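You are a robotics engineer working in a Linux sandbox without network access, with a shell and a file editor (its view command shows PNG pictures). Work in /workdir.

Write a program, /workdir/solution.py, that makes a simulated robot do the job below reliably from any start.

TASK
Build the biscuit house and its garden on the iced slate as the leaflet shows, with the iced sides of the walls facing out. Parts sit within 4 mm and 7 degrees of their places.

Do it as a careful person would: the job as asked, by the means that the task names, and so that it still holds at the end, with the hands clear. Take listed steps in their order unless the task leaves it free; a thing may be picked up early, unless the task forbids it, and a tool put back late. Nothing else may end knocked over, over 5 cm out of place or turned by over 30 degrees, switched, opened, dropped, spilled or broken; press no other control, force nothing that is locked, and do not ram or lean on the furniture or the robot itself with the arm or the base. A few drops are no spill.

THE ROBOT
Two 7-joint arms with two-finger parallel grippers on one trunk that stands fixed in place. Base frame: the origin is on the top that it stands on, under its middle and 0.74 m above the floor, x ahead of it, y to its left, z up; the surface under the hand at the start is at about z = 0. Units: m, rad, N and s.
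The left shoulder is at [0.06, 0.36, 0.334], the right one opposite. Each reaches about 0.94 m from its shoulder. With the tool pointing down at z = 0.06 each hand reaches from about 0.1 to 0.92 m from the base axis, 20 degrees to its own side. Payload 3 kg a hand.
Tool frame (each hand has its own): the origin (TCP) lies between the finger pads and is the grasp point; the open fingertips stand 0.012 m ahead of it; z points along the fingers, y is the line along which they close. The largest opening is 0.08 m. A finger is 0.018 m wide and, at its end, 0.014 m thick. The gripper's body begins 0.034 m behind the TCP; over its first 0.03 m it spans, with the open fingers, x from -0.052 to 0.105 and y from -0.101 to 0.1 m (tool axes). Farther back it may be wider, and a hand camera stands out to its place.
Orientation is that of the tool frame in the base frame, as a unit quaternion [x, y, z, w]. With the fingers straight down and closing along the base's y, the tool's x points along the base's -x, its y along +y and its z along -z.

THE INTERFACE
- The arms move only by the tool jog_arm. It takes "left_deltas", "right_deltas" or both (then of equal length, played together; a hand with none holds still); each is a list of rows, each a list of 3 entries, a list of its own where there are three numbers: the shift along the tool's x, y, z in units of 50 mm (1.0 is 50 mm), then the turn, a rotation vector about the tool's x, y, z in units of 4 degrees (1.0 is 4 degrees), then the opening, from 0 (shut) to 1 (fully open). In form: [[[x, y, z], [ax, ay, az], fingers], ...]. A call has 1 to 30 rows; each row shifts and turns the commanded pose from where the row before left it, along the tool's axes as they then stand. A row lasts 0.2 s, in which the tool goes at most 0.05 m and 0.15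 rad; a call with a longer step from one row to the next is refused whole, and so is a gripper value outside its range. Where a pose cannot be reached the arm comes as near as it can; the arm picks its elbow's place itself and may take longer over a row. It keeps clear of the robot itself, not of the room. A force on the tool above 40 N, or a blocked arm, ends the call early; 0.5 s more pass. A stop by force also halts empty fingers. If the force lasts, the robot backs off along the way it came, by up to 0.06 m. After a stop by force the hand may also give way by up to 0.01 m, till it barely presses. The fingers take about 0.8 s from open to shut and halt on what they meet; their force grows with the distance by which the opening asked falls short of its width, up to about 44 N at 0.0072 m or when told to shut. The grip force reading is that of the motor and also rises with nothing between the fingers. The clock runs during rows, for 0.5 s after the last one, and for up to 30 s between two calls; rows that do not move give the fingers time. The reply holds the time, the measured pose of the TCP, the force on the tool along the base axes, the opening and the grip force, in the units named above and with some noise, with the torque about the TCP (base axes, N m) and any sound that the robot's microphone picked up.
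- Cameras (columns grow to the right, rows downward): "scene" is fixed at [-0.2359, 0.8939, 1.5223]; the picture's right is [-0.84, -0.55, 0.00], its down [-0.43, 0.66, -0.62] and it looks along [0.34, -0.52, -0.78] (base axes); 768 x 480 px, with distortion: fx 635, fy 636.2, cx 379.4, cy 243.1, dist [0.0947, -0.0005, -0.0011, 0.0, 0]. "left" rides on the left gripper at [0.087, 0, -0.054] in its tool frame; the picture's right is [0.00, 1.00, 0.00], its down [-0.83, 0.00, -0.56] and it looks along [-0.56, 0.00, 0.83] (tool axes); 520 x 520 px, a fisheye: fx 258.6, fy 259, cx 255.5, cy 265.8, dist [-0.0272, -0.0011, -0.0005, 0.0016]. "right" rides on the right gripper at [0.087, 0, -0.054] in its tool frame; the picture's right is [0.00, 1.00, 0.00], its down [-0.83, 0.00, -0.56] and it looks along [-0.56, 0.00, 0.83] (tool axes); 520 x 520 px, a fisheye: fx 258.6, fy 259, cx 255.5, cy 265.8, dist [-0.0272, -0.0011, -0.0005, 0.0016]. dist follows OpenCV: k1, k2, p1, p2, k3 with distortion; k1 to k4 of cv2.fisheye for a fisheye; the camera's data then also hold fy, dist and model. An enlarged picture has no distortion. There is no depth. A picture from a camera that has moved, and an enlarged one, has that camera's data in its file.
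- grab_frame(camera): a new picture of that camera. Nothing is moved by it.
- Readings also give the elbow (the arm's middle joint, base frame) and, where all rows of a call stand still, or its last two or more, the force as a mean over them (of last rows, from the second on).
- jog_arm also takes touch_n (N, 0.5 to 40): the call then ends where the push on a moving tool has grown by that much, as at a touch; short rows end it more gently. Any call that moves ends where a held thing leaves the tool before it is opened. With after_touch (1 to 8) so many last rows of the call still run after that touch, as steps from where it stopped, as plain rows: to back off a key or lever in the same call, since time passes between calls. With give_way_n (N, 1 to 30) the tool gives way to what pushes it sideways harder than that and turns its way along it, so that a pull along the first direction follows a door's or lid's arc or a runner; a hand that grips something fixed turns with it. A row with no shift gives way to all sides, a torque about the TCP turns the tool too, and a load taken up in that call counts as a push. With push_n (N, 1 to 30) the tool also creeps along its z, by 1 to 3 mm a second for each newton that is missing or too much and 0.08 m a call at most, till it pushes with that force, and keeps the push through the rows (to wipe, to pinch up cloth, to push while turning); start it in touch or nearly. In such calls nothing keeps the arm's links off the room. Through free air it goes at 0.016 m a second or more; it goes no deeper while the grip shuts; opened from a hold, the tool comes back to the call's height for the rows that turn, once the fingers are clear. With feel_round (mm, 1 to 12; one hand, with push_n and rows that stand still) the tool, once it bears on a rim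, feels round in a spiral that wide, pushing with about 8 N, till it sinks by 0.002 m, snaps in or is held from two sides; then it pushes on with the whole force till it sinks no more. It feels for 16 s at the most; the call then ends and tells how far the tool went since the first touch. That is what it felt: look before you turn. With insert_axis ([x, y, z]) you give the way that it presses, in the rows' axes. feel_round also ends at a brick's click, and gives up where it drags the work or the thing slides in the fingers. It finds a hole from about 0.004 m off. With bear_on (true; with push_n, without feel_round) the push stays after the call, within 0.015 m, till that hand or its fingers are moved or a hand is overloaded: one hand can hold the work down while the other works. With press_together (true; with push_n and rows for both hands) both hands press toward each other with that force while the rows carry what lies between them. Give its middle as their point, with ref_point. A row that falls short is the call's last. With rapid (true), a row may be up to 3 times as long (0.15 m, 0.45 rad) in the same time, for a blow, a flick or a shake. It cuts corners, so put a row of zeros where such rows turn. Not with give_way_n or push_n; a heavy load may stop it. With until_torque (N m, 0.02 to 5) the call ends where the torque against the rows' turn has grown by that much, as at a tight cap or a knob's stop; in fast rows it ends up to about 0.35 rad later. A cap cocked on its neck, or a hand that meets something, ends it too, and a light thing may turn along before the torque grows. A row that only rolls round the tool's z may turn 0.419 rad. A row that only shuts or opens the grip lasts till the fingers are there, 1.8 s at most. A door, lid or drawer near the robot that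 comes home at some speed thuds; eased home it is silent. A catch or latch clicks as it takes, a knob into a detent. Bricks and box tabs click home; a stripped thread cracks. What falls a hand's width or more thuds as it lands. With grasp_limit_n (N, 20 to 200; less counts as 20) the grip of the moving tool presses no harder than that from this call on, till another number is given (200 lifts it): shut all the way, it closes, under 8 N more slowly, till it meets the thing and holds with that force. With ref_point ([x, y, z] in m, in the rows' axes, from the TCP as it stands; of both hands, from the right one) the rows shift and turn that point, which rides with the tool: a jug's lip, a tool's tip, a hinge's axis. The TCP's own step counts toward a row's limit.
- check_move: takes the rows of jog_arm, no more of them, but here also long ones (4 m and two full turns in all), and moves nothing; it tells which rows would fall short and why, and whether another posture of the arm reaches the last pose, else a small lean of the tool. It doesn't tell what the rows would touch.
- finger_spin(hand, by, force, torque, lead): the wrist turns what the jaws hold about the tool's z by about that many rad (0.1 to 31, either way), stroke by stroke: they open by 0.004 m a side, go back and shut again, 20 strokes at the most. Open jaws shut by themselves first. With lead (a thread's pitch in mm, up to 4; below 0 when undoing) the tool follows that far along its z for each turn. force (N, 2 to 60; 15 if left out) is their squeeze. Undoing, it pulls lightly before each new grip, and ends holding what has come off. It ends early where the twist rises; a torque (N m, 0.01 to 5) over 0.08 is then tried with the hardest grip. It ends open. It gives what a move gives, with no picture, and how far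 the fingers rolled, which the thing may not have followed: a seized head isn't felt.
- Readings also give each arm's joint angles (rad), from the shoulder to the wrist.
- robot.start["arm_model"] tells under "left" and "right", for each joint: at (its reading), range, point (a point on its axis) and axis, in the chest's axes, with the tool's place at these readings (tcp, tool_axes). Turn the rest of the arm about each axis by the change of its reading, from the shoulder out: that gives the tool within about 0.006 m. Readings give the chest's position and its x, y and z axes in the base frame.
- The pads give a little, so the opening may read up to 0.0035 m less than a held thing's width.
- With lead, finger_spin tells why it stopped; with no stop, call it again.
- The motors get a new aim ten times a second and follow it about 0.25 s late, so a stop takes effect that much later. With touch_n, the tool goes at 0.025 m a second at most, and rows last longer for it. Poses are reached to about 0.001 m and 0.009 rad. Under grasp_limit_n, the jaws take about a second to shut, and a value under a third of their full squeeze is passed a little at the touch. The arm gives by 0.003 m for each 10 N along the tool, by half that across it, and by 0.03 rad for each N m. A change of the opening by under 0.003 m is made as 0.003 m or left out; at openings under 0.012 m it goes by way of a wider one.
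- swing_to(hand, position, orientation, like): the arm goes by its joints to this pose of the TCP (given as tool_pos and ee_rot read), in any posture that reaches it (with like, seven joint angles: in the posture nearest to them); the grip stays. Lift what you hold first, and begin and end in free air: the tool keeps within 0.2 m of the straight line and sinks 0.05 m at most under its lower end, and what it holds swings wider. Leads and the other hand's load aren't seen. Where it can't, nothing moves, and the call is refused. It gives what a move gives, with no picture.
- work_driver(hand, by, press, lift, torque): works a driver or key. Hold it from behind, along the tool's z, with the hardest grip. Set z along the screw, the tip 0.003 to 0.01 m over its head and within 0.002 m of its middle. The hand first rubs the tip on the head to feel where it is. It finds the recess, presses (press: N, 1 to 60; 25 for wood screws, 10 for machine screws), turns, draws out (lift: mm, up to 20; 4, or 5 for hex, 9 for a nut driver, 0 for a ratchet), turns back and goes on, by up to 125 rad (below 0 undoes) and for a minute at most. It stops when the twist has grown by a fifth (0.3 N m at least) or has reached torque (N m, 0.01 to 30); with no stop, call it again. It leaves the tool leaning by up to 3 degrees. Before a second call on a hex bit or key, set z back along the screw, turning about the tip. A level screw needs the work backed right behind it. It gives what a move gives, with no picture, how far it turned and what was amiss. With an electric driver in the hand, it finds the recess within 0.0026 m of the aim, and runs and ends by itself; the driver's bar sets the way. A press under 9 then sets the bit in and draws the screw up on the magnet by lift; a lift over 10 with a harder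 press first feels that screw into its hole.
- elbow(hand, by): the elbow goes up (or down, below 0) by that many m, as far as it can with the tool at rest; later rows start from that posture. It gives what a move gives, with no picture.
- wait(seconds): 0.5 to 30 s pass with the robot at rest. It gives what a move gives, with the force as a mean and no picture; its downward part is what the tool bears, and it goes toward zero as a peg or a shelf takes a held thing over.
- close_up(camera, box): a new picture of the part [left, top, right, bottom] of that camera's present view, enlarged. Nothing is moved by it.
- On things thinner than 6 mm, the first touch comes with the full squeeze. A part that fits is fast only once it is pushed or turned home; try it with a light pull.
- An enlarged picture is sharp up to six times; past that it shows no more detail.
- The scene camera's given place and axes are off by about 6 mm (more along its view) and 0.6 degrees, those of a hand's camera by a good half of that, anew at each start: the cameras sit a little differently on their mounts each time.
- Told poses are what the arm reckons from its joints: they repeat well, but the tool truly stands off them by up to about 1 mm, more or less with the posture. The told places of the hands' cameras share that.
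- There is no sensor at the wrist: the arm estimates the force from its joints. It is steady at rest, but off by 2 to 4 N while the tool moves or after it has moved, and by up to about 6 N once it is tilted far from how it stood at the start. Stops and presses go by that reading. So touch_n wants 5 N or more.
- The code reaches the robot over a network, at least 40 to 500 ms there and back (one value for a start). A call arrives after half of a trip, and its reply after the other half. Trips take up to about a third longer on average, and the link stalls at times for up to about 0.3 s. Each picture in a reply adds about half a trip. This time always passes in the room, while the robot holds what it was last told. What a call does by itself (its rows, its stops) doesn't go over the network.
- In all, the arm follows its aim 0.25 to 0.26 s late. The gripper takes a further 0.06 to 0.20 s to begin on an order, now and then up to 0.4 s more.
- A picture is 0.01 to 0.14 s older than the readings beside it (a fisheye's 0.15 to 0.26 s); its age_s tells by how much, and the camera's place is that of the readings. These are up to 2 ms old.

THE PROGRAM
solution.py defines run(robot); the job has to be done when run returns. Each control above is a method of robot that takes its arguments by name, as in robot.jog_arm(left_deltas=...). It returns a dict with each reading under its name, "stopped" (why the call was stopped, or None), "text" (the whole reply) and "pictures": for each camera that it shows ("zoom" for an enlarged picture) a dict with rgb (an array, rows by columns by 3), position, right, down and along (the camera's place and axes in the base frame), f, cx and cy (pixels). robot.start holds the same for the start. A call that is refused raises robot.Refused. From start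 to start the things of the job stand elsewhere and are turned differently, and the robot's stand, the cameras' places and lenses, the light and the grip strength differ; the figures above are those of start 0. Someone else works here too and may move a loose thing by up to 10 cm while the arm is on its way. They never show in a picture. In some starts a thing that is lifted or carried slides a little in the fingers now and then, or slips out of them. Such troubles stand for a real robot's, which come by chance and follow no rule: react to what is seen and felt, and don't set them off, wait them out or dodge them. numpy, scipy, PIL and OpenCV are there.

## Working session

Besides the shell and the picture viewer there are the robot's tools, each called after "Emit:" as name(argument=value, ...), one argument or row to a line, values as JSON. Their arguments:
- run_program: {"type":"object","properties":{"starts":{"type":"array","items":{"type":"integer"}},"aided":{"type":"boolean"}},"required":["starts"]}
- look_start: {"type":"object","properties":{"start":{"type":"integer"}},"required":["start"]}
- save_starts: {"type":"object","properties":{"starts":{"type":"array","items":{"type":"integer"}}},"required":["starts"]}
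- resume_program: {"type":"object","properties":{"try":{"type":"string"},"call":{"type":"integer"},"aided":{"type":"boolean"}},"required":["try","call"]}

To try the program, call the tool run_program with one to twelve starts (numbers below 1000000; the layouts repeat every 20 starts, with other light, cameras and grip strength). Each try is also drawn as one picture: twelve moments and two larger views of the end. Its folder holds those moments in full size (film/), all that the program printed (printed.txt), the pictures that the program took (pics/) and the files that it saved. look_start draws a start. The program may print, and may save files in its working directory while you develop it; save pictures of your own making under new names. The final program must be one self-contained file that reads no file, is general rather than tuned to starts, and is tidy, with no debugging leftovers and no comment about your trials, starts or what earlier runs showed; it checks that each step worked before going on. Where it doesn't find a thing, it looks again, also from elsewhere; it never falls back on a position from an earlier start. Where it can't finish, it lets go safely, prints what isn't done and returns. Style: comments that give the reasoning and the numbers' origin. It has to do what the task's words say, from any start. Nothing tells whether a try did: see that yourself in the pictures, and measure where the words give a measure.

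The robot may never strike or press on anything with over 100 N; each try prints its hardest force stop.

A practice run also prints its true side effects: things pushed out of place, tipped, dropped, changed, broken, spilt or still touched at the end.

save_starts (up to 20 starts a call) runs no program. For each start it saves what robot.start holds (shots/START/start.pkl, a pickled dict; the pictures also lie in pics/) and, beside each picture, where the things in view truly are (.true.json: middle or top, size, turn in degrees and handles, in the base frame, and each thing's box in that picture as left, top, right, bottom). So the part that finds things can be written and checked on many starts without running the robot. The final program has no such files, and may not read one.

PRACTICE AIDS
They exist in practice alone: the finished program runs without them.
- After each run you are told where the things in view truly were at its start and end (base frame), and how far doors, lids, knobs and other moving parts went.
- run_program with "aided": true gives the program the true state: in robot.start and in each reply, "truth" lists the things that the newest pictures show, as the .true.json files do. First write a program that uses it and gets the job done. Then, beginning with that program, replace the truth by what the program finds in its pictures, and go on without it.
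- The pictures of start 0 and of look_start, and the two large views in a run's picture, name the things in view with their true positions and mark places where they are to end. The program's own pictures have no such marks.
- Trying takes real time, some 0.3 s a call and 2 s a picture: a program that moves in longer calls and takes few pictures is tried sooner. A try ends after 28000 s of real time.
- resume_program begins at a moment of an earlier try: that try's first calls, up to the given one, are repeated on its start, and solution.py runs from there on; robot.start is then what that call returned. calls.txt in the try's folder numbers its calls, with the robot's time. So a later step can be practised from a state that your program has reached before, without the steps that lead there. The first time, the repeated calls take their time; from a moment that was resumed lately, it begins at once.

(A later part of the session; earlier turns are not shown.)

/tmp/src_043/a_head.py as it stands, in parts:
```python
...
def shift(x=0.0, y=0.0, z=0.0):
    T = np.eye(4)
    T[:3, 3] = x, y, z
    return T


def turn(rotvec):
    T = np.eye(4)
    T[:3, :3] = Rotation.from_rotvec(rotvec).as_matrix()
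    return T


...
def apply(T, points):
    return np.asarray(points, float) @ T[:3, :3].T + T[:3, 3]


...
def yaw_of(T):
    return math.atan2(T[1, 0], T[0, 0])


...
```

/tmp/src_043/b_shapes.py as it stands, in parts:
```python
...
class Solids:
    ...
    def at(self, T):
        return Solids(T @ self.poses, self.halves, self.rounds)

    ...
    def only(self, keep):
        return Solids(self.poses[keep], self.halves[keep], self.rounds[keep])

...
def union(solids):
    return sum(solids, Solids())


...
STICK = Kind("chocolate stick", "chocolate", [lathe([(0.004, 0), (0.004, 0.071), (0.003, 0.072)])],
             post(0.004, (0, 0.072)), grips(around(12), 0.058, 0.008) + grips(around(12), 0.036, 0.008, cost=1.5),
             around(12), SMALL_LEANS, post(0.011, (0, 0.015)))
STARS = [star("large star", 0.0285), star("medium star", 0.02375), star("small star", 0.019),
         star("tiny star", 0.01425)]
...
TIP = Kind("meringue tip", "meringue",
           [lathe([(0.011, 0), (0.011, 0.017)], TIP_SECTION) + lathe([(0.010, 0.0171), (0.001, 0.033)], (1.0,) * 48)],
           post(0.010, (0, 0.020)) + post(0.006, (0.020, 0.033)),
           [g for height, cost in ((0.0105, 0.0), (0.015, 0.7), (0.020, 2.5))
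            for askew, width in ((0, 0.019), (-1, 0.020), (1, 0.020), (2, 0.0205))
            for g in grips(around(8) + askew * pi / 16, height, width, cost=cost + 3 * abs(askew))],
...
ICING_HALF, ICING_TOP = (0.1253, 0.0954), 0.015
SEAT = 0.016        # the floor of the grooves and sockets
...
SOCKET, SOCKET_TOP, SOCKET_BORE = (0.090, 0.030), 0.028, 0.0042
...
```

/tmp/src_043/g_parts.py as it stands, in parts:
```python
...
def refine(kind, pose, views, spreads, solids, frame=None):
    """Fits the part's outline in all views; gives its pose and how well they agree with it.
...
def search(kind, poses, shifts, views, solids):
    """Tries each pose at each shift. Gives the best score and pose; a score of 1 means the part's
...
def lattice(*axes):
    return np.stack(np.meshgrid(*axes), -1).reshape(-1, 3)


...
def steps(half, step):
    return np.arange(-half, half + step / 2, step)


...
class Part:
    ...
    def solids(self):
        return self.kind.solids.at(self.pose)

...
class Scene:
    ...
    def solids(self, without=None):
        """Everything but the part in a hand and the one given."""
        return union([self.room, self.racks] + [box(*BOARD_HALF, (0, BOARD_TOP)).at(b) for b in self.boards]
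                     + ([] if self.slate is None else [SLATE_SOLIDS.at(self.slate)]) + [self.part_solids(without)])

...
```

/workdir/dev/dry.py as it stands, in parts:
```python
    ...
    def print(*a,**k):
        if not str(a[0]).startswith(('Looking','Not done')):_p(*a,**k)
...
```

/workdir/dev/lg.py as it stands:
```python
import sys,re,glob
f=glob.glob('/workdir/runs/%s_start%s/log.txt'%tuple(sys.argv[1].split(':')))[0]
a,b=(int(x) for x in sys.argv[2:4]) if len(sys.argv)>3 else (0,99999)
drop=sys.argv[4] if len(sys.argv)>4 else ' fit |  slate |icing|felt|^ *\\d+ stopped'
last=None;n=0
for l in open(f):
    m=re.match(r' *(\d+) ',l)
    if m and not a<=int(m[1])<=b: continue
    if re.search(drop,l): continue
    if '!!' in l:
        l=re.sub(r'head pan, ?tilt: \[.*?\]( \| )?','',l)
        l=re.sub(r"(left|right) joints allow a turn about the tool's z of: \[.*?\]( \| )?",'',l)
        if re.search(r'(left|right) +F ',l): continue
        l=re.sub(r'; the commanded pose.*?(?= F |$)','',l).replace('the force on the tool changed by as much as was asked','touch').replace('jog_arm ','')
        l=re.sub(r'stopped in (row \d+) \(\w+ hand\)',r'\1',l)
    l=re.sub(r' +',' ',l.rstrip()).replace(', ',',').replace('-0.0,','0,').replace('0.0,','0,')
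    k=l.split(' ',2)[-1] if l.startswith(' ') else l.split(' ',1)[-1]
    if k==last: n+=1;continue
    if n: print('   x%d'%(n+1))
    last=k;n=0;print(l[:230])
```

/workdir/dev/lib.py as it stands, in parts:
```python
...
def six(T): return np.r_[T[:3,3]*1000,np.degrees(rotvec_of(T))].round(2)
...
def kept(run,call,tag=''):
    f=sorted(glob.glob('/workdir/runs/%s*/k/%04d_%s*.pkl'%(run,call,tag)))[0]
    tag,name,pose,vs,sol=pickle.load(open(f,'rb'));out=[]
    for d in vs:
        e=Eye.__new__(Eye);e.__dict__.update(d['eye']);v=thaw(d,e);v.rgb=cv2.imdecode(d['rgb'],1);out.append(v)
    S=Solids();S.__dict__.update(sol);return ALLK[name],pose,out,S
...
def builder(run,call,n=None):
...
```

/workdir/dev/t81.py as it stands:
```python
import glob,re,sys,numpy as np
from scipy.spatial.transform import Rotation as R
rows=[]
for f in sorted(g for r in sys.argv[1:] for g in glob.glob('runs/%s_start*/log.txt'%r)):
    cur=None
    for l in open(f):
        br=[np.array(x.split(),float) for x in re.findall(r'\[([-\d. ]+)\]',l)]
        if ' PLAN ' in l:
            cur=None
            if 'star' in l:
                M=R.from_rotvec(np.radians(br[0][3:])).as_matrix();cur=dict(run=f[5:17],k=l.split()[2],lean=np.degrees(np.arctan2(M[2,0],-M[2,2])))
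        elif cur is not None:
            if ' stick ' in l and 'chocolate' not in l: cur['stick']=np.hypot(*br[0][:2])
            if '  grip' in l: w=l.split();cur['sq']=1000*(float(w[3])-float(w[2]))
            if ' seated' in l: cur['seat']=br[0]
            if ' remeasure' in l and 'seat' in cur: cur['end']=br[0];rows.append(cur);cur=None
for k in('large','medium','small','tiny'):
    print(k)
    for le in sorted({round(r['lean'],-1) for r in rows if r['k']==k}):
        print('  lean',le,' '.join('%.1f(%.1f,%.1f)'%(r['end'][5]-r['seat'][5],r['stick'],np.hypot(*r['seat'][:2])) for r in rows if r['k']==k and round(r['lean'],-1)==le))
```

```bash
cd /workdir; export OMP_NUM_THREADS=1; cat > /tmp/a.py <<'E'
import sys;sys.path.insert(0,'/workdir/dev')
from lib import *
def trunk(upright,last,views,solids):
    pivot=upright@shift(z=0.006)
    def leaning(v): return pivot@turn(v)@shift(z=-0.006)
    leans=[leaning(v) for v in lattice(steps(.12,.02),steps(.12,.02),[0]) if norm(v)<.14]
    g=search(STICK,leans,np.zeros((1,3)),views,solids)[1]
    return [refine(STICK,p,views,[0.0003,0.0003,0.003,0.012,0.012,1e-6],solids,frame=pivot) for p in (last,g)]
for d in sorted(glob.glob('runs/043_*')):
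    R=d[5:];last=None
    for f in sorted(glob.glob(d+'/k/*_stick_*')+glob.glob(d+'/k/*remeasure90*star*')):
        c=int(os.path.basename(f)[:4]);tag=os.path.basename(f)[5:-4]
        k,T,vs,S=kept(R,c,tag)
        nxt=[int(os.path.basename(x)[:4]) for x in sorted(glob.glob(d+'/k/*_state.pkl'))];nxt=[x for x in nxt if x>=c]
        if not nxt: continue
        b,P=builder(R,nxt[0]);up=b.scene.slate@shift(*SOCKET,SEAT)
        if k is STICK: up=shift(*(T[:3,3]-up[:3,3])*[1,1,0])@up
        else: S=S.only(~((S.halves[:,0]==.004)&S.rounds))+k.solids.at(T)
        a,w=trunk(up,up,vs,S)
        top=lambda p:(1000*apply(inv(up)@p,.072*Z)[:2]).round(1)
        if norm(top(a[0])-top(w[0]))>.8 or a[1]<.6: print(R[9:],c,tag[:14],len(vs),top(a[0]),round(a[1],2),top(w[0]),round(w[1],2))
E
time python /tmp/a.py
```

```text
120 580 stick_chocolat 2 [ 0.3 -0.3] 0.98 [-4.2 -4.9] 0.98
120 593 remeasure90_me 2 [ 0.5 -0.5] 0.94 [-0.6 -2. ] 0.88
120 615 stick_chocolat 2 [ 0.3 -0.3] 0.98 [-4.2 -4.8] 0.98
120 766 stick_chocolat 2 [ 0.2 -0.2] 0.93 [-2.4 -2.8] 0.9
121 439 stick_chocolat 2 [0.1 0.3] 0.74 [ 2.7 -0.7] 0.77
121 524 stick_chocolat 2 [-0.   0.1] 0.88 [-3.9 -6.5] 0.84
121 576 remeasure90_sm 2 [-0.3  0.5] 0.99 [0.5 0.9] 0.9
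121 602 stick_chocolat 2 [-0.5  0.3] 0.98 [-2.5 -2.6] 0.93
121 649 stick_chocolat 2 [-0.5  0.3] 0.96 [-2.4 -2.7] 0.93
122 449 stick_chocolat 2 [-0.1 -0.2] 0.78 [-2.5 -5.1] 0.64
122 484 stick_chocolat 2 [0.  0.1] 0.98 [ 2.9 -2.1] 0.97
122 518 stick_chocolat 2 [-0.  0.] 1.0 [ 5.3 -3.7] 1.0
123 573 stick_chocolat 2 [ 0.  -0.2] 0.94 [5.3 1. ] 0.96
123 683 stick_chocolat 2 [ 0.1 -0. ] 0.95 [-1.2 -3.9] 0.95
123 746 stick_chocolat 2 [ 0.1 -0.4] 0.91 [2.1 1. ] 0.87
125 453 stick_chocolat 2 [-0.   0.3] 0.94 [-1.4  0.3] 0.92
125 463 remeasure90_la 2 [0.2 0.1] 0.24 [7.8 3.5] 0.85
125 485 stick_chocolat 2 [-0.1 -0.2] 0.08 [6.7 4.3] 1.0
125 496 stick_chocolat 2 [-0.5 -0.6] 0.19 [8.2 3.2] 1.0
125 507 stick_chocolat 2 [0. 0.] 0.17 [8.2 3.2] 0.97
125 518 stick_chocolat 2 [-0.1 -0.2] 0.29 [7.9 3.9] 0.74
125 535 remeasure90_la 3 [1.6 0.9] 0.18 [7.9 3.3] 0.99
125 547 stick_chocolat 2 [ 0. -0.] 0.0 [2.9 7. ] 1.0
125 558 stick_chocolat 2 [0. 0.] 0.0 [7.9 4. ] 1.0
125 568 stick_chocolat 2 [0. 0.] 0.0 [2.6 7.8] 0.88
125 579 stick_chocolat 2 [0. 0.] 0.0 [8.  4.1] 0.96
125 598 remeasure90_la 3 [1.2 0.4] 0.11 [8.2 3.8] 0.99
125 658 stick_chocolat 2 [0. 0.] 0.05 [8.  4.2] 0.98
125 669 stick_chocolat 2 [0.1 0.2] 0.11 [7.9 4.1] 1.0
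125 678 stick_chocolat 2 [-0.1 -0.1] 0.15 [8.1 4.3] 0.98
125 687 stick_chocolat 2 [0.2 0.3] 0.11 [8.  4.2] 0.98
125 704 remeasure90_la 3 [1.  0.1] 0.09 [8.4 4. ] 1.0
125 716 stick_chocolat 2 [0.1 0.1] 0.02 [8.1 4.5] 0.98
125 727 stick_chocolat 2 [0.1 0.2] 0.02 [6.7 5.5] 1.0
125 738 stick_chocolat 2 [0.1 0.1] 0.02 [8.1 4.4] 1.0
125 749 stick_chocolat 2 [0. 0.] 0.0 [8.2 4.5] 0.97
125 769 remeasure90_la 3 [1.1 0.4] 0.09 [8.5 3.8] 1.0
128 480 stick_chocolat 2 [ 0.1 -0.5] 0.89 [-5.4 -2.5] 0.89
128 651 stick_chocolat 2 [-0.2  0.1] 0.91 [5.  0.1] 0.88
128 665 remeasure90_me 2 [0.  0.3] 0.88 [5.2 0.2] 0.9
128 693 stick_chocolat 2 [ 2.7 -0.4] 0.89 [4.7 1.8] 0.94
128 703 remeasure90_sm 2 [0.8 0.4] 0.96 [2.1 2.1] 0.96
133 517 stick_chocolat 2 [-0.1  0. ] 0.94 [ 1.  -7.9] 0.97
133 555 stick_chocolat 2 [0.1 0.4] 0.87 [ 0.8 -1.3] 0.81
133 712 stick_chocolat 2 [-0.2  0.1] 0.84 [1.1 7.9] 0.76
136 621 stick_chocolat 2 [ 0.4 -0. ] 0.91 [ 0.1 -7.8] 0.93
136 634 remeasure90_la 2 [ 3.9 -0.2] 0.47 [ 4.  -8.3] 0.85
136 660 stick_chocolat 2 [ 3.6 -0.5] 0.51 [ 3.7 -7.9] 0.85
136 671 stick_chocolat 2 [ 3.5 -0.6] 0.53 [ 3.6 -8. ] 0.88
136 682 stick_chocolat 2 [ 3.5 -0.7] 0.57 [ 3.7 -7.8] 0.87
136 693 stick_chocolat 2 [ 3.5 -0.8] 0.58 [ 3.5 -7.9] 0.86
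136 715 remeasure90_la 3 [ 1.5 -1.1] 0.36 [ 3.5 -8.4] 0.93
136 728 stick_chocolat 2 [ 3.5 -0.8] 0.64 [ 3.6 -8.1] 0.9
136 739 stick_chocolat 2 [ 3.8 -0.6] 0.56 [ 3.8 -8.1] 0.91
136 747 stick_chocolat 2 [ 3.8 -0.6] 0.59 [ 3.9 -8.1] 0.93
136 758 stick_chocolat 2 [ 3.  -0.7] 0.61 [ 2.9 -8.4] 0.89
136 781 remeasure90_la 3 [ 1.3 -0.6] 0.32 [ 3.5 -8.5] 0.96
real	0m50.754s
user	0m49.014s
sys	0m1.621s
```

```bash
cd /workdir; export OMP_NUM_THREADS=1; cat > /tmp/a.py <<'E'
import sys;sys.path.insert(0,'/workdir/dev')
from lib import *
def fits(R,f,sl,extra=True):
    c=int(os.path.basename(f)[:4]);k,T,vs,S=kept(R,c,os.path.basename(f)[5:-4])
    nxt=[int(os.path.basename(x)[:4]) for x in sorted(glob.glob('runs/'+R+'/k/*_state.pkl'))];n2=[x for x in nxt if x>=c] or nxt[-1:]
    b,P=builder(R,n2[0])
    sl=S.poses[(S.halves[:,0]==.011)&S.rounds&(S.halves[:,2]<.007)][-1]@shift(-SOCKET[0],-SOCKET[1],-(ICING_TOP+SOCKET_TOP)/2)
    poses=[sl@P[8+i].pose for i in range(4)];out=[]
    for i in range(4):
        others=union(STARS[j].solids.at(poses[j]) for j in range(4) if j!=i)+union(p.solids for p in b.scene.parts if p.kind not in STARS+[TIP])
        if k is TIP: others=others+k.solids.at(T)
        best=refine(STARS[i],poses[i],vs,[.0015,.0015,.001,.02,.02,.08],others,frame=poses[i]@shift(z=.005))
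        s=six(inv(poses[i])@best[0]);out.append('%5.1f/%.1f'%(s[5],best[1]))
    return ' '.join(out)
for d in sorted(glob.glob('runs/043_*')+glob.glob('runs/034_*')+glob.glob('runs/031_*')):
    R=d[5:];g=sorted(glob.glob(d+'/k/*gauge_meringuetip*'));r=sorted(glob.glob(d+'/k/*remeasure90_meringuetip*'));t=sorted(glob.glob(d+'/k/*remeasure90_tinystar*'))
    if len(r)<2: continue
    own=[[l.split()[-1][:-1] for l in open(d+'/log.txt') if ' remeasure '+k.name in l][-1] for k in STARS]
    print(R[1:3],R[9:],' '.join('%5s'%x for x in own),'|',fits(R,t[-1],None),'|',fits(R,g[-2],None),'|',fits(R,r[-1],None))
E
time python /tmp/a.py
```

```text
31 101   0.5  -0.3   4.0   1.0 |   1.3/0.9   0.2/0.7   2.6/0.7   1.0/0.7 |   0.6/0.9  -0.3/0.7   3.3/0.7   0.7/0.9 |   0.1/1.0   0.2/0.7   2.4/0.7  -0.7/0.7
31 105   0.6   0.2  -0.3  -0.2 |   0.6/0.9  -1.2/0.7  -0.7/0.7  -0.1/0.8 |   0.9/1.0   0.4/0.6   2.5/0.6   0.0/0.8 |   0.8/1.0  -0.6/0.6   0.1/0.6  -1.7/0.7
31 107  -1.0   0.2  -0.5   0.2 |  -0.7/0.9   0.0/0.7   0.5/0.8   0.1/0.9 |  -0.4/0.9   0.8/0.8  -0.5/0.8  -0.1/0.9 |  -1.0/1.0  -0.0/0.8   0.2/0.7  -1.1/0.7
31 108   0.4   0.3   0.0  -0.3 |   0.4/1.0   1.1/0.7   0.4/0.6   0.1/0.9 |   0.7/1.0  -0.1/0.7  -0.4/0.7  -0.6/0.9 |   0.2/0.9   0.0/0.7  -0.7/0.8   0.9/0.8
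31 109   1.4   1.3  -0.0   2.4 |   1.3/1.0   1.9/0.8  -1.1/0.8   2.2/0.9 |   1.0/1.0   0.6/0.7   1.4/0.9   0.2/0.8 |   0.8/1.0  -0.1/0.7  -1.2/0.7  -0.1/0.8
31 111  -2.4   0.1   0.6  -0.8 |  -2.2/1.0  -0.9/0.9  -2.6/0.8  -1.0/0.9 |  -2.2/1.0  -2.8/0.8   0.2/0.8  -1.3/0.9 |  -2.2/1.0  -0.6/0.8  -0.1/0.9  -0.4/0.8
31 112   0.0  -0.3   1.0   3.3 |   0.4/0.9   1.2/0.7   0.2/0.8   3.3/0.8 |   0.3/1.0  -0.1/0.9   0.7/0.8   2.1/0.8 |  -0.3/1.0  -1.1/0.8   0.3/0.8   3.8/0.8
31 114  -1.4   0.6   0.6  -0.6 |  -1.6/1.0  -1.1/0.7  -0.7/0.8  -0.6/0.9 |  -1.3/1.0   0.3/0.8   0.7/0.8   0.1/0.9 |  -1.4/0.9   0.7/0.6   0.9/0.7  -0.2/0.7
31 115  -7.7  -0.4   0.7   0.2 |  -8.0/1.0   0.7/0.6   1.0/0.7   0.2/0.8 |  -7.3/1.0   4.5/0.5   2.1/0.8  -0.5/0.8 |  -7.6/1.0   0.7/0.6  -1.2/0.7  -1.5/0.5
31 118  -1.4   1.0   1.3   0.2 |  -1.3/1.0   1.8/0.6  -3.0/0.6   0.2/0.9 |  -0.8/1.0   3.8/0.7   3.9/0.8   0.9/0.9 |  -1.3/0.9   0.5/0.7  -0.1/0.8   0.5/0.8
31 119  -0.9  -9.5   0.5   2.2 |  -7.0/0.4   4.3/0.5  -0.1/0.4   2.6/0.7 |   0.8/0.2  -0.7/0.5   0.7/0.7   0.1/0.7 |  -4.5/0.3  -4.3/0.5  -0.7/0.7  -0.2/0.7
34 61   0.2   0.7  -1.2  -0.6 |   0.4/1.0   1.8/0.5  -2.3/0.5  -0.9/0.8 |  -0.1/1.0   1.3/0.7  -0.4/0.9   0.5/1.0 |   0.1/0.9   1.4/0.8  -1.0/0.7   0.2/0.8
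34 64  -1.0   0.9   1.1  -1.2 |  -0.7/0.7   0.3/0.6  -0.1/0.7  -3.1/0.6 |  -1.4/1.0   0.6/0.7   0.1/0.9   0.1/0.9 |  -2.0/0.9   0.3/0.7   1.0/0.6   0.6/0.5
34 68  -0.2   0.5   0.2   0.1 |   0.5/1.0  -1.2/0.7   0.2/0.9   0.2/0.9 |   0.6/1.0   2.4/0.7   0.4/0.7  -0.1/0.8 |   0.1/1.0   0.7/0.8  -0.7/0.8  -0.2/0.8
43 120   1.2  -2.1   1.1  -1.2 |   1.2/0.9  -0.4/0.6  -0.6/0.7  -1.0/0.8 |   1.9/0.9  -1.2/0.9   0.4/0.7   0.6/1.0 |   1.3/1.0  -2.0/0.7  -0.3/0.8  -0.5/0.8
43 121  -0.6  -0.8   3.6   2.2 |   1.4/0.9   0.6/0.7   1.9/0.6   2.2/0.8 |   0.1/0.9   1.6/0.7   2.2/0.6   0.4/0.9 |  -0.7/0.9  -0.9/0.8   3.0/0.6   1.5/0.7
43 122  -0.2  -2.0  -0.1   0.2 |   0.1/1.0  -1.2/0.8   0.3/0.7   0.5/0.8 |  -0.1/0.9  -2.1/0.9  -0.8/0.8  -0.1/0.8 |   0.1/1.0  -1.4/0.7   0.2/0.7  -0.4/0.8
43 123   1.7   1.5   0.9  -0.5 |   1.4/1.0   1.9/0.9   1.5/0.7  -0.6/0.8 |   1.4/1.0   1.4/0.7   0.5/0.9   0.9/0.9 |   1.5/1.0   1.5/0.8   1.6/0.8   0.0/0.8
43 128  -0.2   0.3   1.3  -0.0 |   0.3/1.0   0.5/0.8   1.2/0.9  -0.0/0.8 |   0.3/1.0  -0.2/0.7  -1.7/0.6  -0.5/0.8 |  -0.0/0.9  -0.4/0.7  -0.3/0.7  -0.2/0.7
43 130  -2.6   2.5   0.9  -3.2 |  -2.7/1.0   1.3/0.7  -8.1/0.6  -2.3/0.7 |  -2.4/1.0   0.3/0.9  -3.6/0.5  -5.6/1.0 |  -2.3/1.0   0.9/0.6  -5.2/0.6  -5.2/0.5
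43 133  -0.4   1.0  -0.3   0.3 |  -0.5/1.0  -0.3/0.7   0.0/0.6   1.1/0.8 |  -0.1/1.0   0.4/0.7  -0.1/0.8  -0.8/0.9 |  -0.6/1.0   0.2/0.6   0.6/0.7   1.0/0.7
real	0m27.117s
user	0m26.426s
sys	0m0.589s
```

```bash
cd /workdir; grep -n "MEND" runs/03[0-9]*/log.txt runs/04*/log.txt | cut -c6-190; python dev/lg.py 031:115 | grep -A32 "PLAN large" | cut -c1-150 | head -50; python dev/t81.py 030 031 034 043
```

```text
030_start84/log.txt:192: 289 MEND wall [0.0028 0.1229] None
030_start86/log.txt:166: 208 MEND round window gable [0.007  0.1726] ('left', np.float64(0.13), '[-0.0 0.0 81.5 180.0 -0.0 -0.0]')
031_start115/log.txt:285: 646 MEND large star [0.002  0.1345] None
031_start119/log.txt:286: 620 MEND medium star [0.0016 0.1683] ('right', np.float64(3.25), '[0.6 1.0 16.4 81.0 -140.4 14.3]')
031_start119/log.txt:310: 674 MEND medium star [0.0016 0.1677] ('right', np.float64(3.3), '[0.6 1.0 16.4 81.0 -140.4 14.3]')
034_start60/log.txt:170: 330 MEND round window gable [0.0041 0.0213] ('left', np.float64(0.17), '[0.6 -0.0 82.9 -179.3 0.0 15.7]')
034_start60/log.txt:195: 372 MEND round window gable [0.0033 0.0218] ('left', np.float64(0.18), '[0.6 -0.0 82.9 -179.3 0.0 15.7]')
034_start62/log.txt:274: 554 MEND round window gable [0.0035 0.0062] ('left', np.float64(0.46), '[1.2 0.0 83.9 0.0 -160.0 0.0]')
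034_start62/log.txt:478: 981 MEND chocolate stick [0.0039 0.1158] None
034_start63/log.txt:151: 268 MEND door gable [0.0071 0.0401] ('right', np.float64(0.17), '[-0.7 0.0 82.9 179.3 -0.0 15.7]')
034_start63/log.txt:179: 314 MEND door gable [0.0069 0.0424] ('right', np.float64(0.13), '[0.0 0.0 81.5 -180.0 0.0 0.0]')
034_start65/log.txt:308: 599 MEND door gable [0.0049 0.0289] ('right', np.float64(0.1), '[-0.0 -0.0 81.5 -0.0 180.0 -0.0]')
034_start65/log.txt:332: 644 MEND door gable [0.0061 0.0312] ('right', np.float64(0.11), '[0.0 0.0 81.5 0.0 180.0 0.0]')
034_start67/log.txt:118: 229 MEND round window gable [0.0056 0.031 ] ('right', np.float64(0.24), '[0.0 0.0 81.5 -180.0 0.0 0.0]')
034_start67/log.txt:144: 274 MEND round window gable [0.0058 0.0324] ('right', np.float64(0.24), '[-0.0 0.0 81.5 -180.0 0.0 0.0]')
034_start67/log.txt:346: 625 MEND wall [0.0044 0.1952] ('right', np.float64(0.72), '[-0.0 0.0 49.5 0.0 180.0 -0.0]')
034_start67/log.txt:483: 946 MEND door gable [0.0051 0.1345] None
034_start67/log.txt:497: 959 MEND wall [0.0045 0.2667] None
036_start65/log.txt:41: 107 MEND door gable [0.0037 0.0157] ('right', np.float64(0.1), '[-0.0 0.0 81.5 -0.0 180.0 0.0]')
036_start65/log.txt:65: 152 MEND door gable [0.0042 0.0157] ('right', np.float64(0.1), '[-0.0 0.0 81.5 0.0 180.0 0.0]')
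037_start67/log.txt:74: 123 MEND round window gable [0.0054 0.022 ] ('right', np.float64(0.25), '[0.0 -0.0 81.5 -180.0 0.0 0.0]')
037_start67/log.txt:102: 168 MEND round window gable [0.0039 0.0221] ('right', np.float64(0.22), '[0.0 -0.0 81.5 -180.0 0.0 0.0]')
043_start124/log.txt:211: 293 MEND door gable [0.0072 0.0315] ('right', np.float64(0.13), '[-0.0 -0.0 81.5 -0.0 180.0 -0.0]')
043_start124/log.txt:236: 343 MEND door gable [0.0053 0.0352] ('right', np.float64(0.15), '[-0.0 0.0 81.5 0.0 180.0 -0.0]')
 596 PLAN large star right 1.54 [0.9 1.5 16.9 76.4 -132.3 20.5]
 600 confirm large star 0.83 1.0 [0.7 -0.0 0.3 0.3 -0.3 -0.6]
 603 pinch 0 0.0483 18.5
 603 grip 0.0483 0.049305 [0.2 0.0 -0.2 0.2 -0.1 0.1]
 609 watcher True [46.6 266.7 139.3 0.0 0.0 0.0]
 612 held [(263,0.97),(94,0.97),(96,0.99)] [-0.8,1.4,-0.2,0,0,0.2,0.6,0.2,0.5,0,-0.1,0.1,-2.0,-0.1]
 616 held [(168,1.0),(91,0.99),(78,0.97)] [-0.1,1.6,-0.5,0.2,0.1,0,-1.0,0.1,0.5,0,0,-0.3,-1.4,1.0]
 616 stick 0.97 [ 0.8 2.2 71.7]
 623 held [(128,0.98),(74,1.0),(68,1.0)] [-0.3,1.2,-0.6,0,0.1,0.2,0,0,0.3,0,0,0.2,-1.0,0.8]
 623 seated large star [1.2 -0.6 -1.6 0.0 0.1 0.1]
 629 remeasure large star 0.96 [-0.0 1.5 -0.8 0.0 -0.0 -7.6]
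 629 JUDGE large star [1.3 0.8 -0.8 0.0 -0.0 -67.6] [0.0017 0.133 ] False
 646 remeasure round window gable 0.8 [0.2 0.4 -0.6 -0.1 -0.4 -0.2]
 646 JUDGE round window gable [0.2 0.4 -0.6 -0.1 -0.4 -0.2] [0.0008 0.0082] True
 646 loose 0.67 0.7 [0.2 0.2 -0.8 1.0 -0.2 -0.1]
 646 remeasure door gable 0.67 [0.1 0.1 -0.6 0.9 -0.1 -0.1]
 646 JUDGE door gable [0.1 0.1 -0.6 0.9 -0.1 -0.1] [0.0009 0.0156] True
 646 remeasure roof 0.85 [-0.5 0.3 0.6 -0.4 -0.2 -0.1]
 646 JUDGE roof [0.5 -0.3 0.6 0.3 -0.6 179.9] [0.0008 0.0074] True
 646 loose 0.8 0.8 [-0.1 -0.2 0.5 -0.2 0.1 -0.1]
 646 remeasure roof 0.8 [-0.1 -0.2 0.4 -0.1 0.2 -0.1]
 646 JUDGE roof [-0.1 -0.2 0.4 -0.1 0.2 -0.1] [0.0005 0.0044] True
 646 remeasure wafer roll 0.95 [-0.2 0.1 -0.1 -0.4 0.1 -0.2]
 646 JUDGE wafer roll [0.2 -0.1 -0.1 -0.1 -0.6 179.8] [0.0003 0.0076] True
 646 remeasure large star 0.96 [0.3 1.6 -1.1 -0.0 -0.3 -7.7]
 646 JUDGE large star [1.5 0.5 -1.1 -0.2 -0.3 -67.7] [0.002 0.1345] False
 646 == FILL large star clock 1011.3 real 1265
 646 MEND large star [0.002 0.1345] None
 646 JUDGE large star [1.5 0.5 -1.1 -0.2 -0.3 -67.7] [0.002 0.1345] True
 646 == FILL medium star clock 1011.3 real 1268
 646 PLAN medium star right 1.83 [2.2 0.0 17.0 0.0 -140.0 0.0]
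 649 confirm medium star 0.83 1.0 [0.0 -0.9 -0.2 -0.1 -0.3 -0.2]
 653 pinch 0 0.0382 19.6
large
  lean -20.0 1.2(1.0,0.8)
  lean -10.0 -1.4(1.2,0.4) -2.6(0.7,0.8)
  lean 0.0 0.5(0.3,0.9) 1.2(0.6,0.7)
  lean 10.0 0.5(1.4,1.0) 0.9(2.1,2.2) -2.3(1.1,0.3) -0.4(0.6,0.3) -1.0(1.7,1.8) -0.1(0.1,0.2) -0.7(0.3,0.9) -0.1(0.5,0.2)
  lean 20.0 -0.1(3.0,2.0) -0.4(1.9,1.7) 0.1(1.2,0.7) -0.9(1.8,0.3) -0.6(0.2,0.5) 0.1(0.2,0.6) 1.5(0.4,1.1) -0.2(0.6,0.1) 4.1(0.9,0.6)
  lean 30.0 -0.3(1.3,1.5) -7.7(2.3,1.3) 0.3(0.4,0.9) 0.3(0.0,1.1)
  lean 40.0 0.9(0.0,1.4) -0.1(0.0,0.3)
medium
  lean -20.0 0.1(0.5,1.0) 0.0(0.7,1.4) 1.1(0.2,0.7) 0.7(0.3,0.4) -0.2(0.4,0.9) 1.6(0.6,0.6) 0.6(0.4,0.5) 0.6(3.7,4.1)
  lean 0.0 0.0(1.0,0.7) -0.2(0.1,0.6)
  lean 10.0 0.6(1.1,1.2)
  lean 30.0 1.6(2.3,6.3) -0.8(1.0,1.9) 1.0(1.9,1.4) -5.3(2.3,1.2) -9.4(2.2,3.0) 0.9(0.1,0.4) 0.5(0.1,0.3) -1.2(0.1,0.1)
  lean 40.0 0.1(2.3,1.4) 1.6(6.9,1.2) 0.8(1.8,0.3) -0.6(3.5,1.3) -1.1(0.4,0.4) -1.8(0.1,0.4) 0.7(0.2,1.2) 0.7(1.7,1.5)
small
  lean -20.0 3.3(1.1,0.6) -0.6(0.4,1.6) 1.1(0.4,1.5) 1.7(4.6,1.1) 0.1(0.3,0.8) 0.0(0.5,0.3) 2.8(2.6,0.0) 0.8(2.8,0.2)
  lean -10.0 0.4(0.4,0.7) 1.4(0.1,0.4) 0.3(1.1,0.8)
  lean 0.0 0.7(0.4,0.5) -0.9(0.3,0.8) 0.1(1.0,2.5) 0.8(0.8,0.5) 0.4(0.4,0.4)
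  lean 10.0 -1.3(2.6,0.9) 1.1(1.2,1.1)
  lean 30.0 0.9(1.4,1.5) -0.9(0.6,0.9) -0.1(0.0,0.0)
  lean 40.0 -0.6(1.3,1.4)
tiny
  lean -20.0 -0.1(0.6,0.7) 2.9(0.8,2.1) -0.5(0.3,1.1)
  lean -10.0 -0.6(0.5,0.9) 0.5(0.2,0.4) -1.2(0.5,1.0) -0.3(0.2,0.4) 0.0(0.8,0.6)
  lean -0.0 -0.6(0.2,0.2) -3.0(0.6,0.2)
  lean 10.0 -0.5(0.3,1.0)
  lean 20.0 1.9(1.6,1.6)
  lean 30.0 -2.9(2.6,1.2) 1.5(1.7,1.1) 0.2(3.1,0.5) 2.6(1.9,2.4) -0.8(1.8,1.4) -1.6(0.4,0.8) 1.8(0.7,0.6)
  lean 40.0 -0.9(2.2,1.6) -0.3(0.0,0.5) -1.4(0.2,0.5)
```

```bash
cd /workdir; export OMP_NUM_THREADS=1; cat > /tmp/a.py <<'E'
import sys;sys.path.insert(0,'/workdir/dev')
from lib import *
def trunk(upright,last,views,solids):
    pivot=upright@shift(z=0.006)
    def leaning(v): return pivot@turn(v)@shift(z=-0.006)
    leans=[leaning(v) for v in lattice(steps(.12,.02),steps(.12,.02),[0]) if norm(v)<.14]
    g=search(STICK,leans,np.zeros((1,3)),views,solids)[1]
    a,b=[refine(STICK,p,views,[0.0003,0.0003,0.003,0.025,0.025,1e-6],solids,frame=pivot) for p in (last,g)]
    return b if b[1]>a[1]+.15 else a
def get(R,f):
    c=int(os.path.basename(f)[:4]);k,T,vs,S=kept(R,c,os.path.basename(f)[5:-4])
    up=S.poses[(S.halves[:,0]==.011)&S.rounds&(S.halves[:,2]<.007)][-1]@shift(z=SEAT-(ICING_TOP+SOCKET_TOP)/2)
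    S=S.only(~((S.halves[:,0]==.004)&S.rounds))+k.solids.at(T)
    st,a=trunk(up,up,vs,S);return inv(up)@T,inv(up)@st,a
rows=[]
for d in sorted(glob.glob('runs/043_*')+glob.glob('runs/034_*')+glob.glob('runs/031_*')):
    R=d[5:]
    for k in STARS:
        n=k.name.replace(' ','');r=sorted(glob.glob(d+'/k/*remeasure90_'+n+'*'))
        if not r: continue
        g=[x for x in sorted(glob.glob(d+'/k/*gauge_'+n+'*')) if x<r[0]]
        T0,s0,a0=get(R,g[-2]);T1,s1,a1=get(R,g[-1]);T2,s2,a2=get(R,r[0])
        top=lambda s:(1000*apply(s,.072*Z)[:2]).round(1)
        m=apply(T1,k.middle);rel=1000*(apply(s1,m[2]*Z)-m)[:2]
        dy=(math.degrees(yaw_of(inv(T1)@T2))+30)%60-30
        rows.append((norm(rel),'%s:%s %s rel %.1f z%.1f turn %.1f top %s %s %s'%(R[1:3],R[9:],n[0],norm(rel),1000*(T1[2,3]+SEAT-SOCKET_TOP-STARS.index(k)*.011),dy,top(s0),top(s1),top(s2)),dy,norm(top(s2)-top(s1))))
rows.sort()
for r in rows:
    if abs(r[2])>2.5 or r[3]>2: print(r[1])
A=np.array([(r[0],abs(r[2]),r[3]) for r in rows])
for lo,hi in((0,.4),(.4,.7),(.7,1),(1,1.3),(1.3,9)):
    m=(A[:,0]>=lo)&(A[:,0]<hi);print(lo,m.sum(),A[m].mean(0).round(2),A[m].max(0).round(1))
E
time python /tmp/a.py; python dev/lg.py 031:119 620 700 ' fit |  slate |icing|felt|^ *\d+ stopped|fallen|JUDGE|loose|gable|roof|roll' | cut -c1-150
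```

```text
31:119 l rel 0.3 z13.6 turn -1.4 top [-1.4 -0.6] [-0.9 -0. ] [-1.4 -3. ]
31:101 l rel 0.4 z14.5 turn 0.5 top [1.  0.4] [0.  1.9] [ 0.3 -0.1]
31:108 l rel 0.4 z15.8 turn 0.2 top [-0.3  0. ] [ 1.1 -0.2] [-1.1 -0.9]
31:105 s rel 0.4 z0.4 turn -0.5 top [ 0.2 -0.1] [-0.1 -1.9] [-0.8  0.5]
31:101 s rel 0.4 z2.4 turn 3.3 top [-0.8  0.5] [ 0.3 -0.4] [-0.6  0.2]
31:107 l rel 0.5 z16.6 turn -0.4 top [0.1 0.9] [ 3.1 -0.9] [-0.2  0.7]
43:121 s rel 0.5 z0.7 turn 2.8 top [-2.7  1.3] [-0.8  0. ] [-0.3  0.5]
43:130 t rel 0.6 z0.7 turn -3.0 top [ 0.2 -0.8] [-0.5 -0.9] [ 1.2 -2.4]
43:136 l rel 0.6 z15.9 turn 4.1 top [1. 0.] [ 1.4 -0.1] [ 4.  -8.4]
31:101 m rel 0.6 z6.6 turn -0.8 top [-0.7  0.3] [-2.9  0.9] [-0.   1.3]
31:118 m rel 0.7 z6.4 turn 1.1 top [ 0. -0.] [ 0.1 -0.2] [-0.2 -5. ]
31:119 m rel 0.7 z5.4 turn -9.4 top [ 0.3 -0.1] [4.5 3.2] [1.  0.2]
31:105 m rel 0.8 z6.0 turn 0.1 top [0.1 0.1] [ 0.9 -1.2] [-1.   0.8]
43:121 m rel 0.9 z4.1 turn -1.1 top [-0.   0.1] [0.7 1.5] [-2.1  1.5]
31:115 l rel 0.9 z14.4 turn -7.7 top [ 0.9 -0. ] [ 0.7 -1. ] [2.1 1.2]
43:125 l rel 0.9 z16.1 turn 1.2 top [-0.   0.8] [-0.4  0.3] [7.8 3.4]
31:109 l rel 0.9 z14.4 turn 1.0 top [ 0.1 -0.7] [1.3 4.4] [ 4.6 -6.7]
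31:119 t rel 1.0 z1.4 turn 3.0 top [ 0.6 -0. ] [ 1.7 -0.7] [0.8 0.5]
31:112 t rel 1.0 z0.4 turn 2.6 top [ 0.3 -0.1] [-1.   1.7] [0.1 0.5]
43:130 l rel 1.1 z15.9 turn -2.6 top [-0.7  0.3] [-1.2  0.9] [-0.3  1. ]
0 20 [0.23 0.74 0.79] [0.4 2.  3. ]
0.4 33 [0.57 1.   1.5 ] [0.7 4.1 8.7]
0.7 21 [0.84 1.46 2.21] [ 1.   9.4 11.6]
1 10 [1.09 1.5  0.94] [1.2 3.  1.6]
1.3 2 [1.52 1.52 1.05] [1.6 1.5 1.2]
 620 remeasure medium star 0.8 [1.2 0.7 -0.9 -0.6 -0.3 -9.6]
 620 == FILL medium star clock 1081.9 real 1391
 620 MEND medium star [0.0016 0.1683] ('right',np.float64(3.25),'[0.6 1.0 16.4 81.0 -140.4 14.3]')
 623 confirm medium star 0.18 0.42 [-1.0 -4.4 0.0 0.0 0.0 -12.0]
 623 TROUBLE the medium star is no longer where it was seen
 641 remeasure medium star 0.82 [1.1 0.7 -1.0 -0.6 0.1 -9.6]
 674 == FILL medium star clock 1167.1 real 1477
 674 MEND medium star [0.0016 0.1677] ('right',np.float64(3.3),'[0.6 1.0 16.4 81.0 -140.4 14.3]')
 677 confirm medium star 0.19 0.43 [-1.3 -5.0 -0.0 0.0 -0.1 -11.8]
 677 TROUBLE the medium star is no longer where it was seen
 695 remeasure medium star 0.8 [1.1 0.6 -0.9 -0.9 0.1 -9.5]
real	1m55.934s
user	1m53.102s
sys	0m2.589s
```

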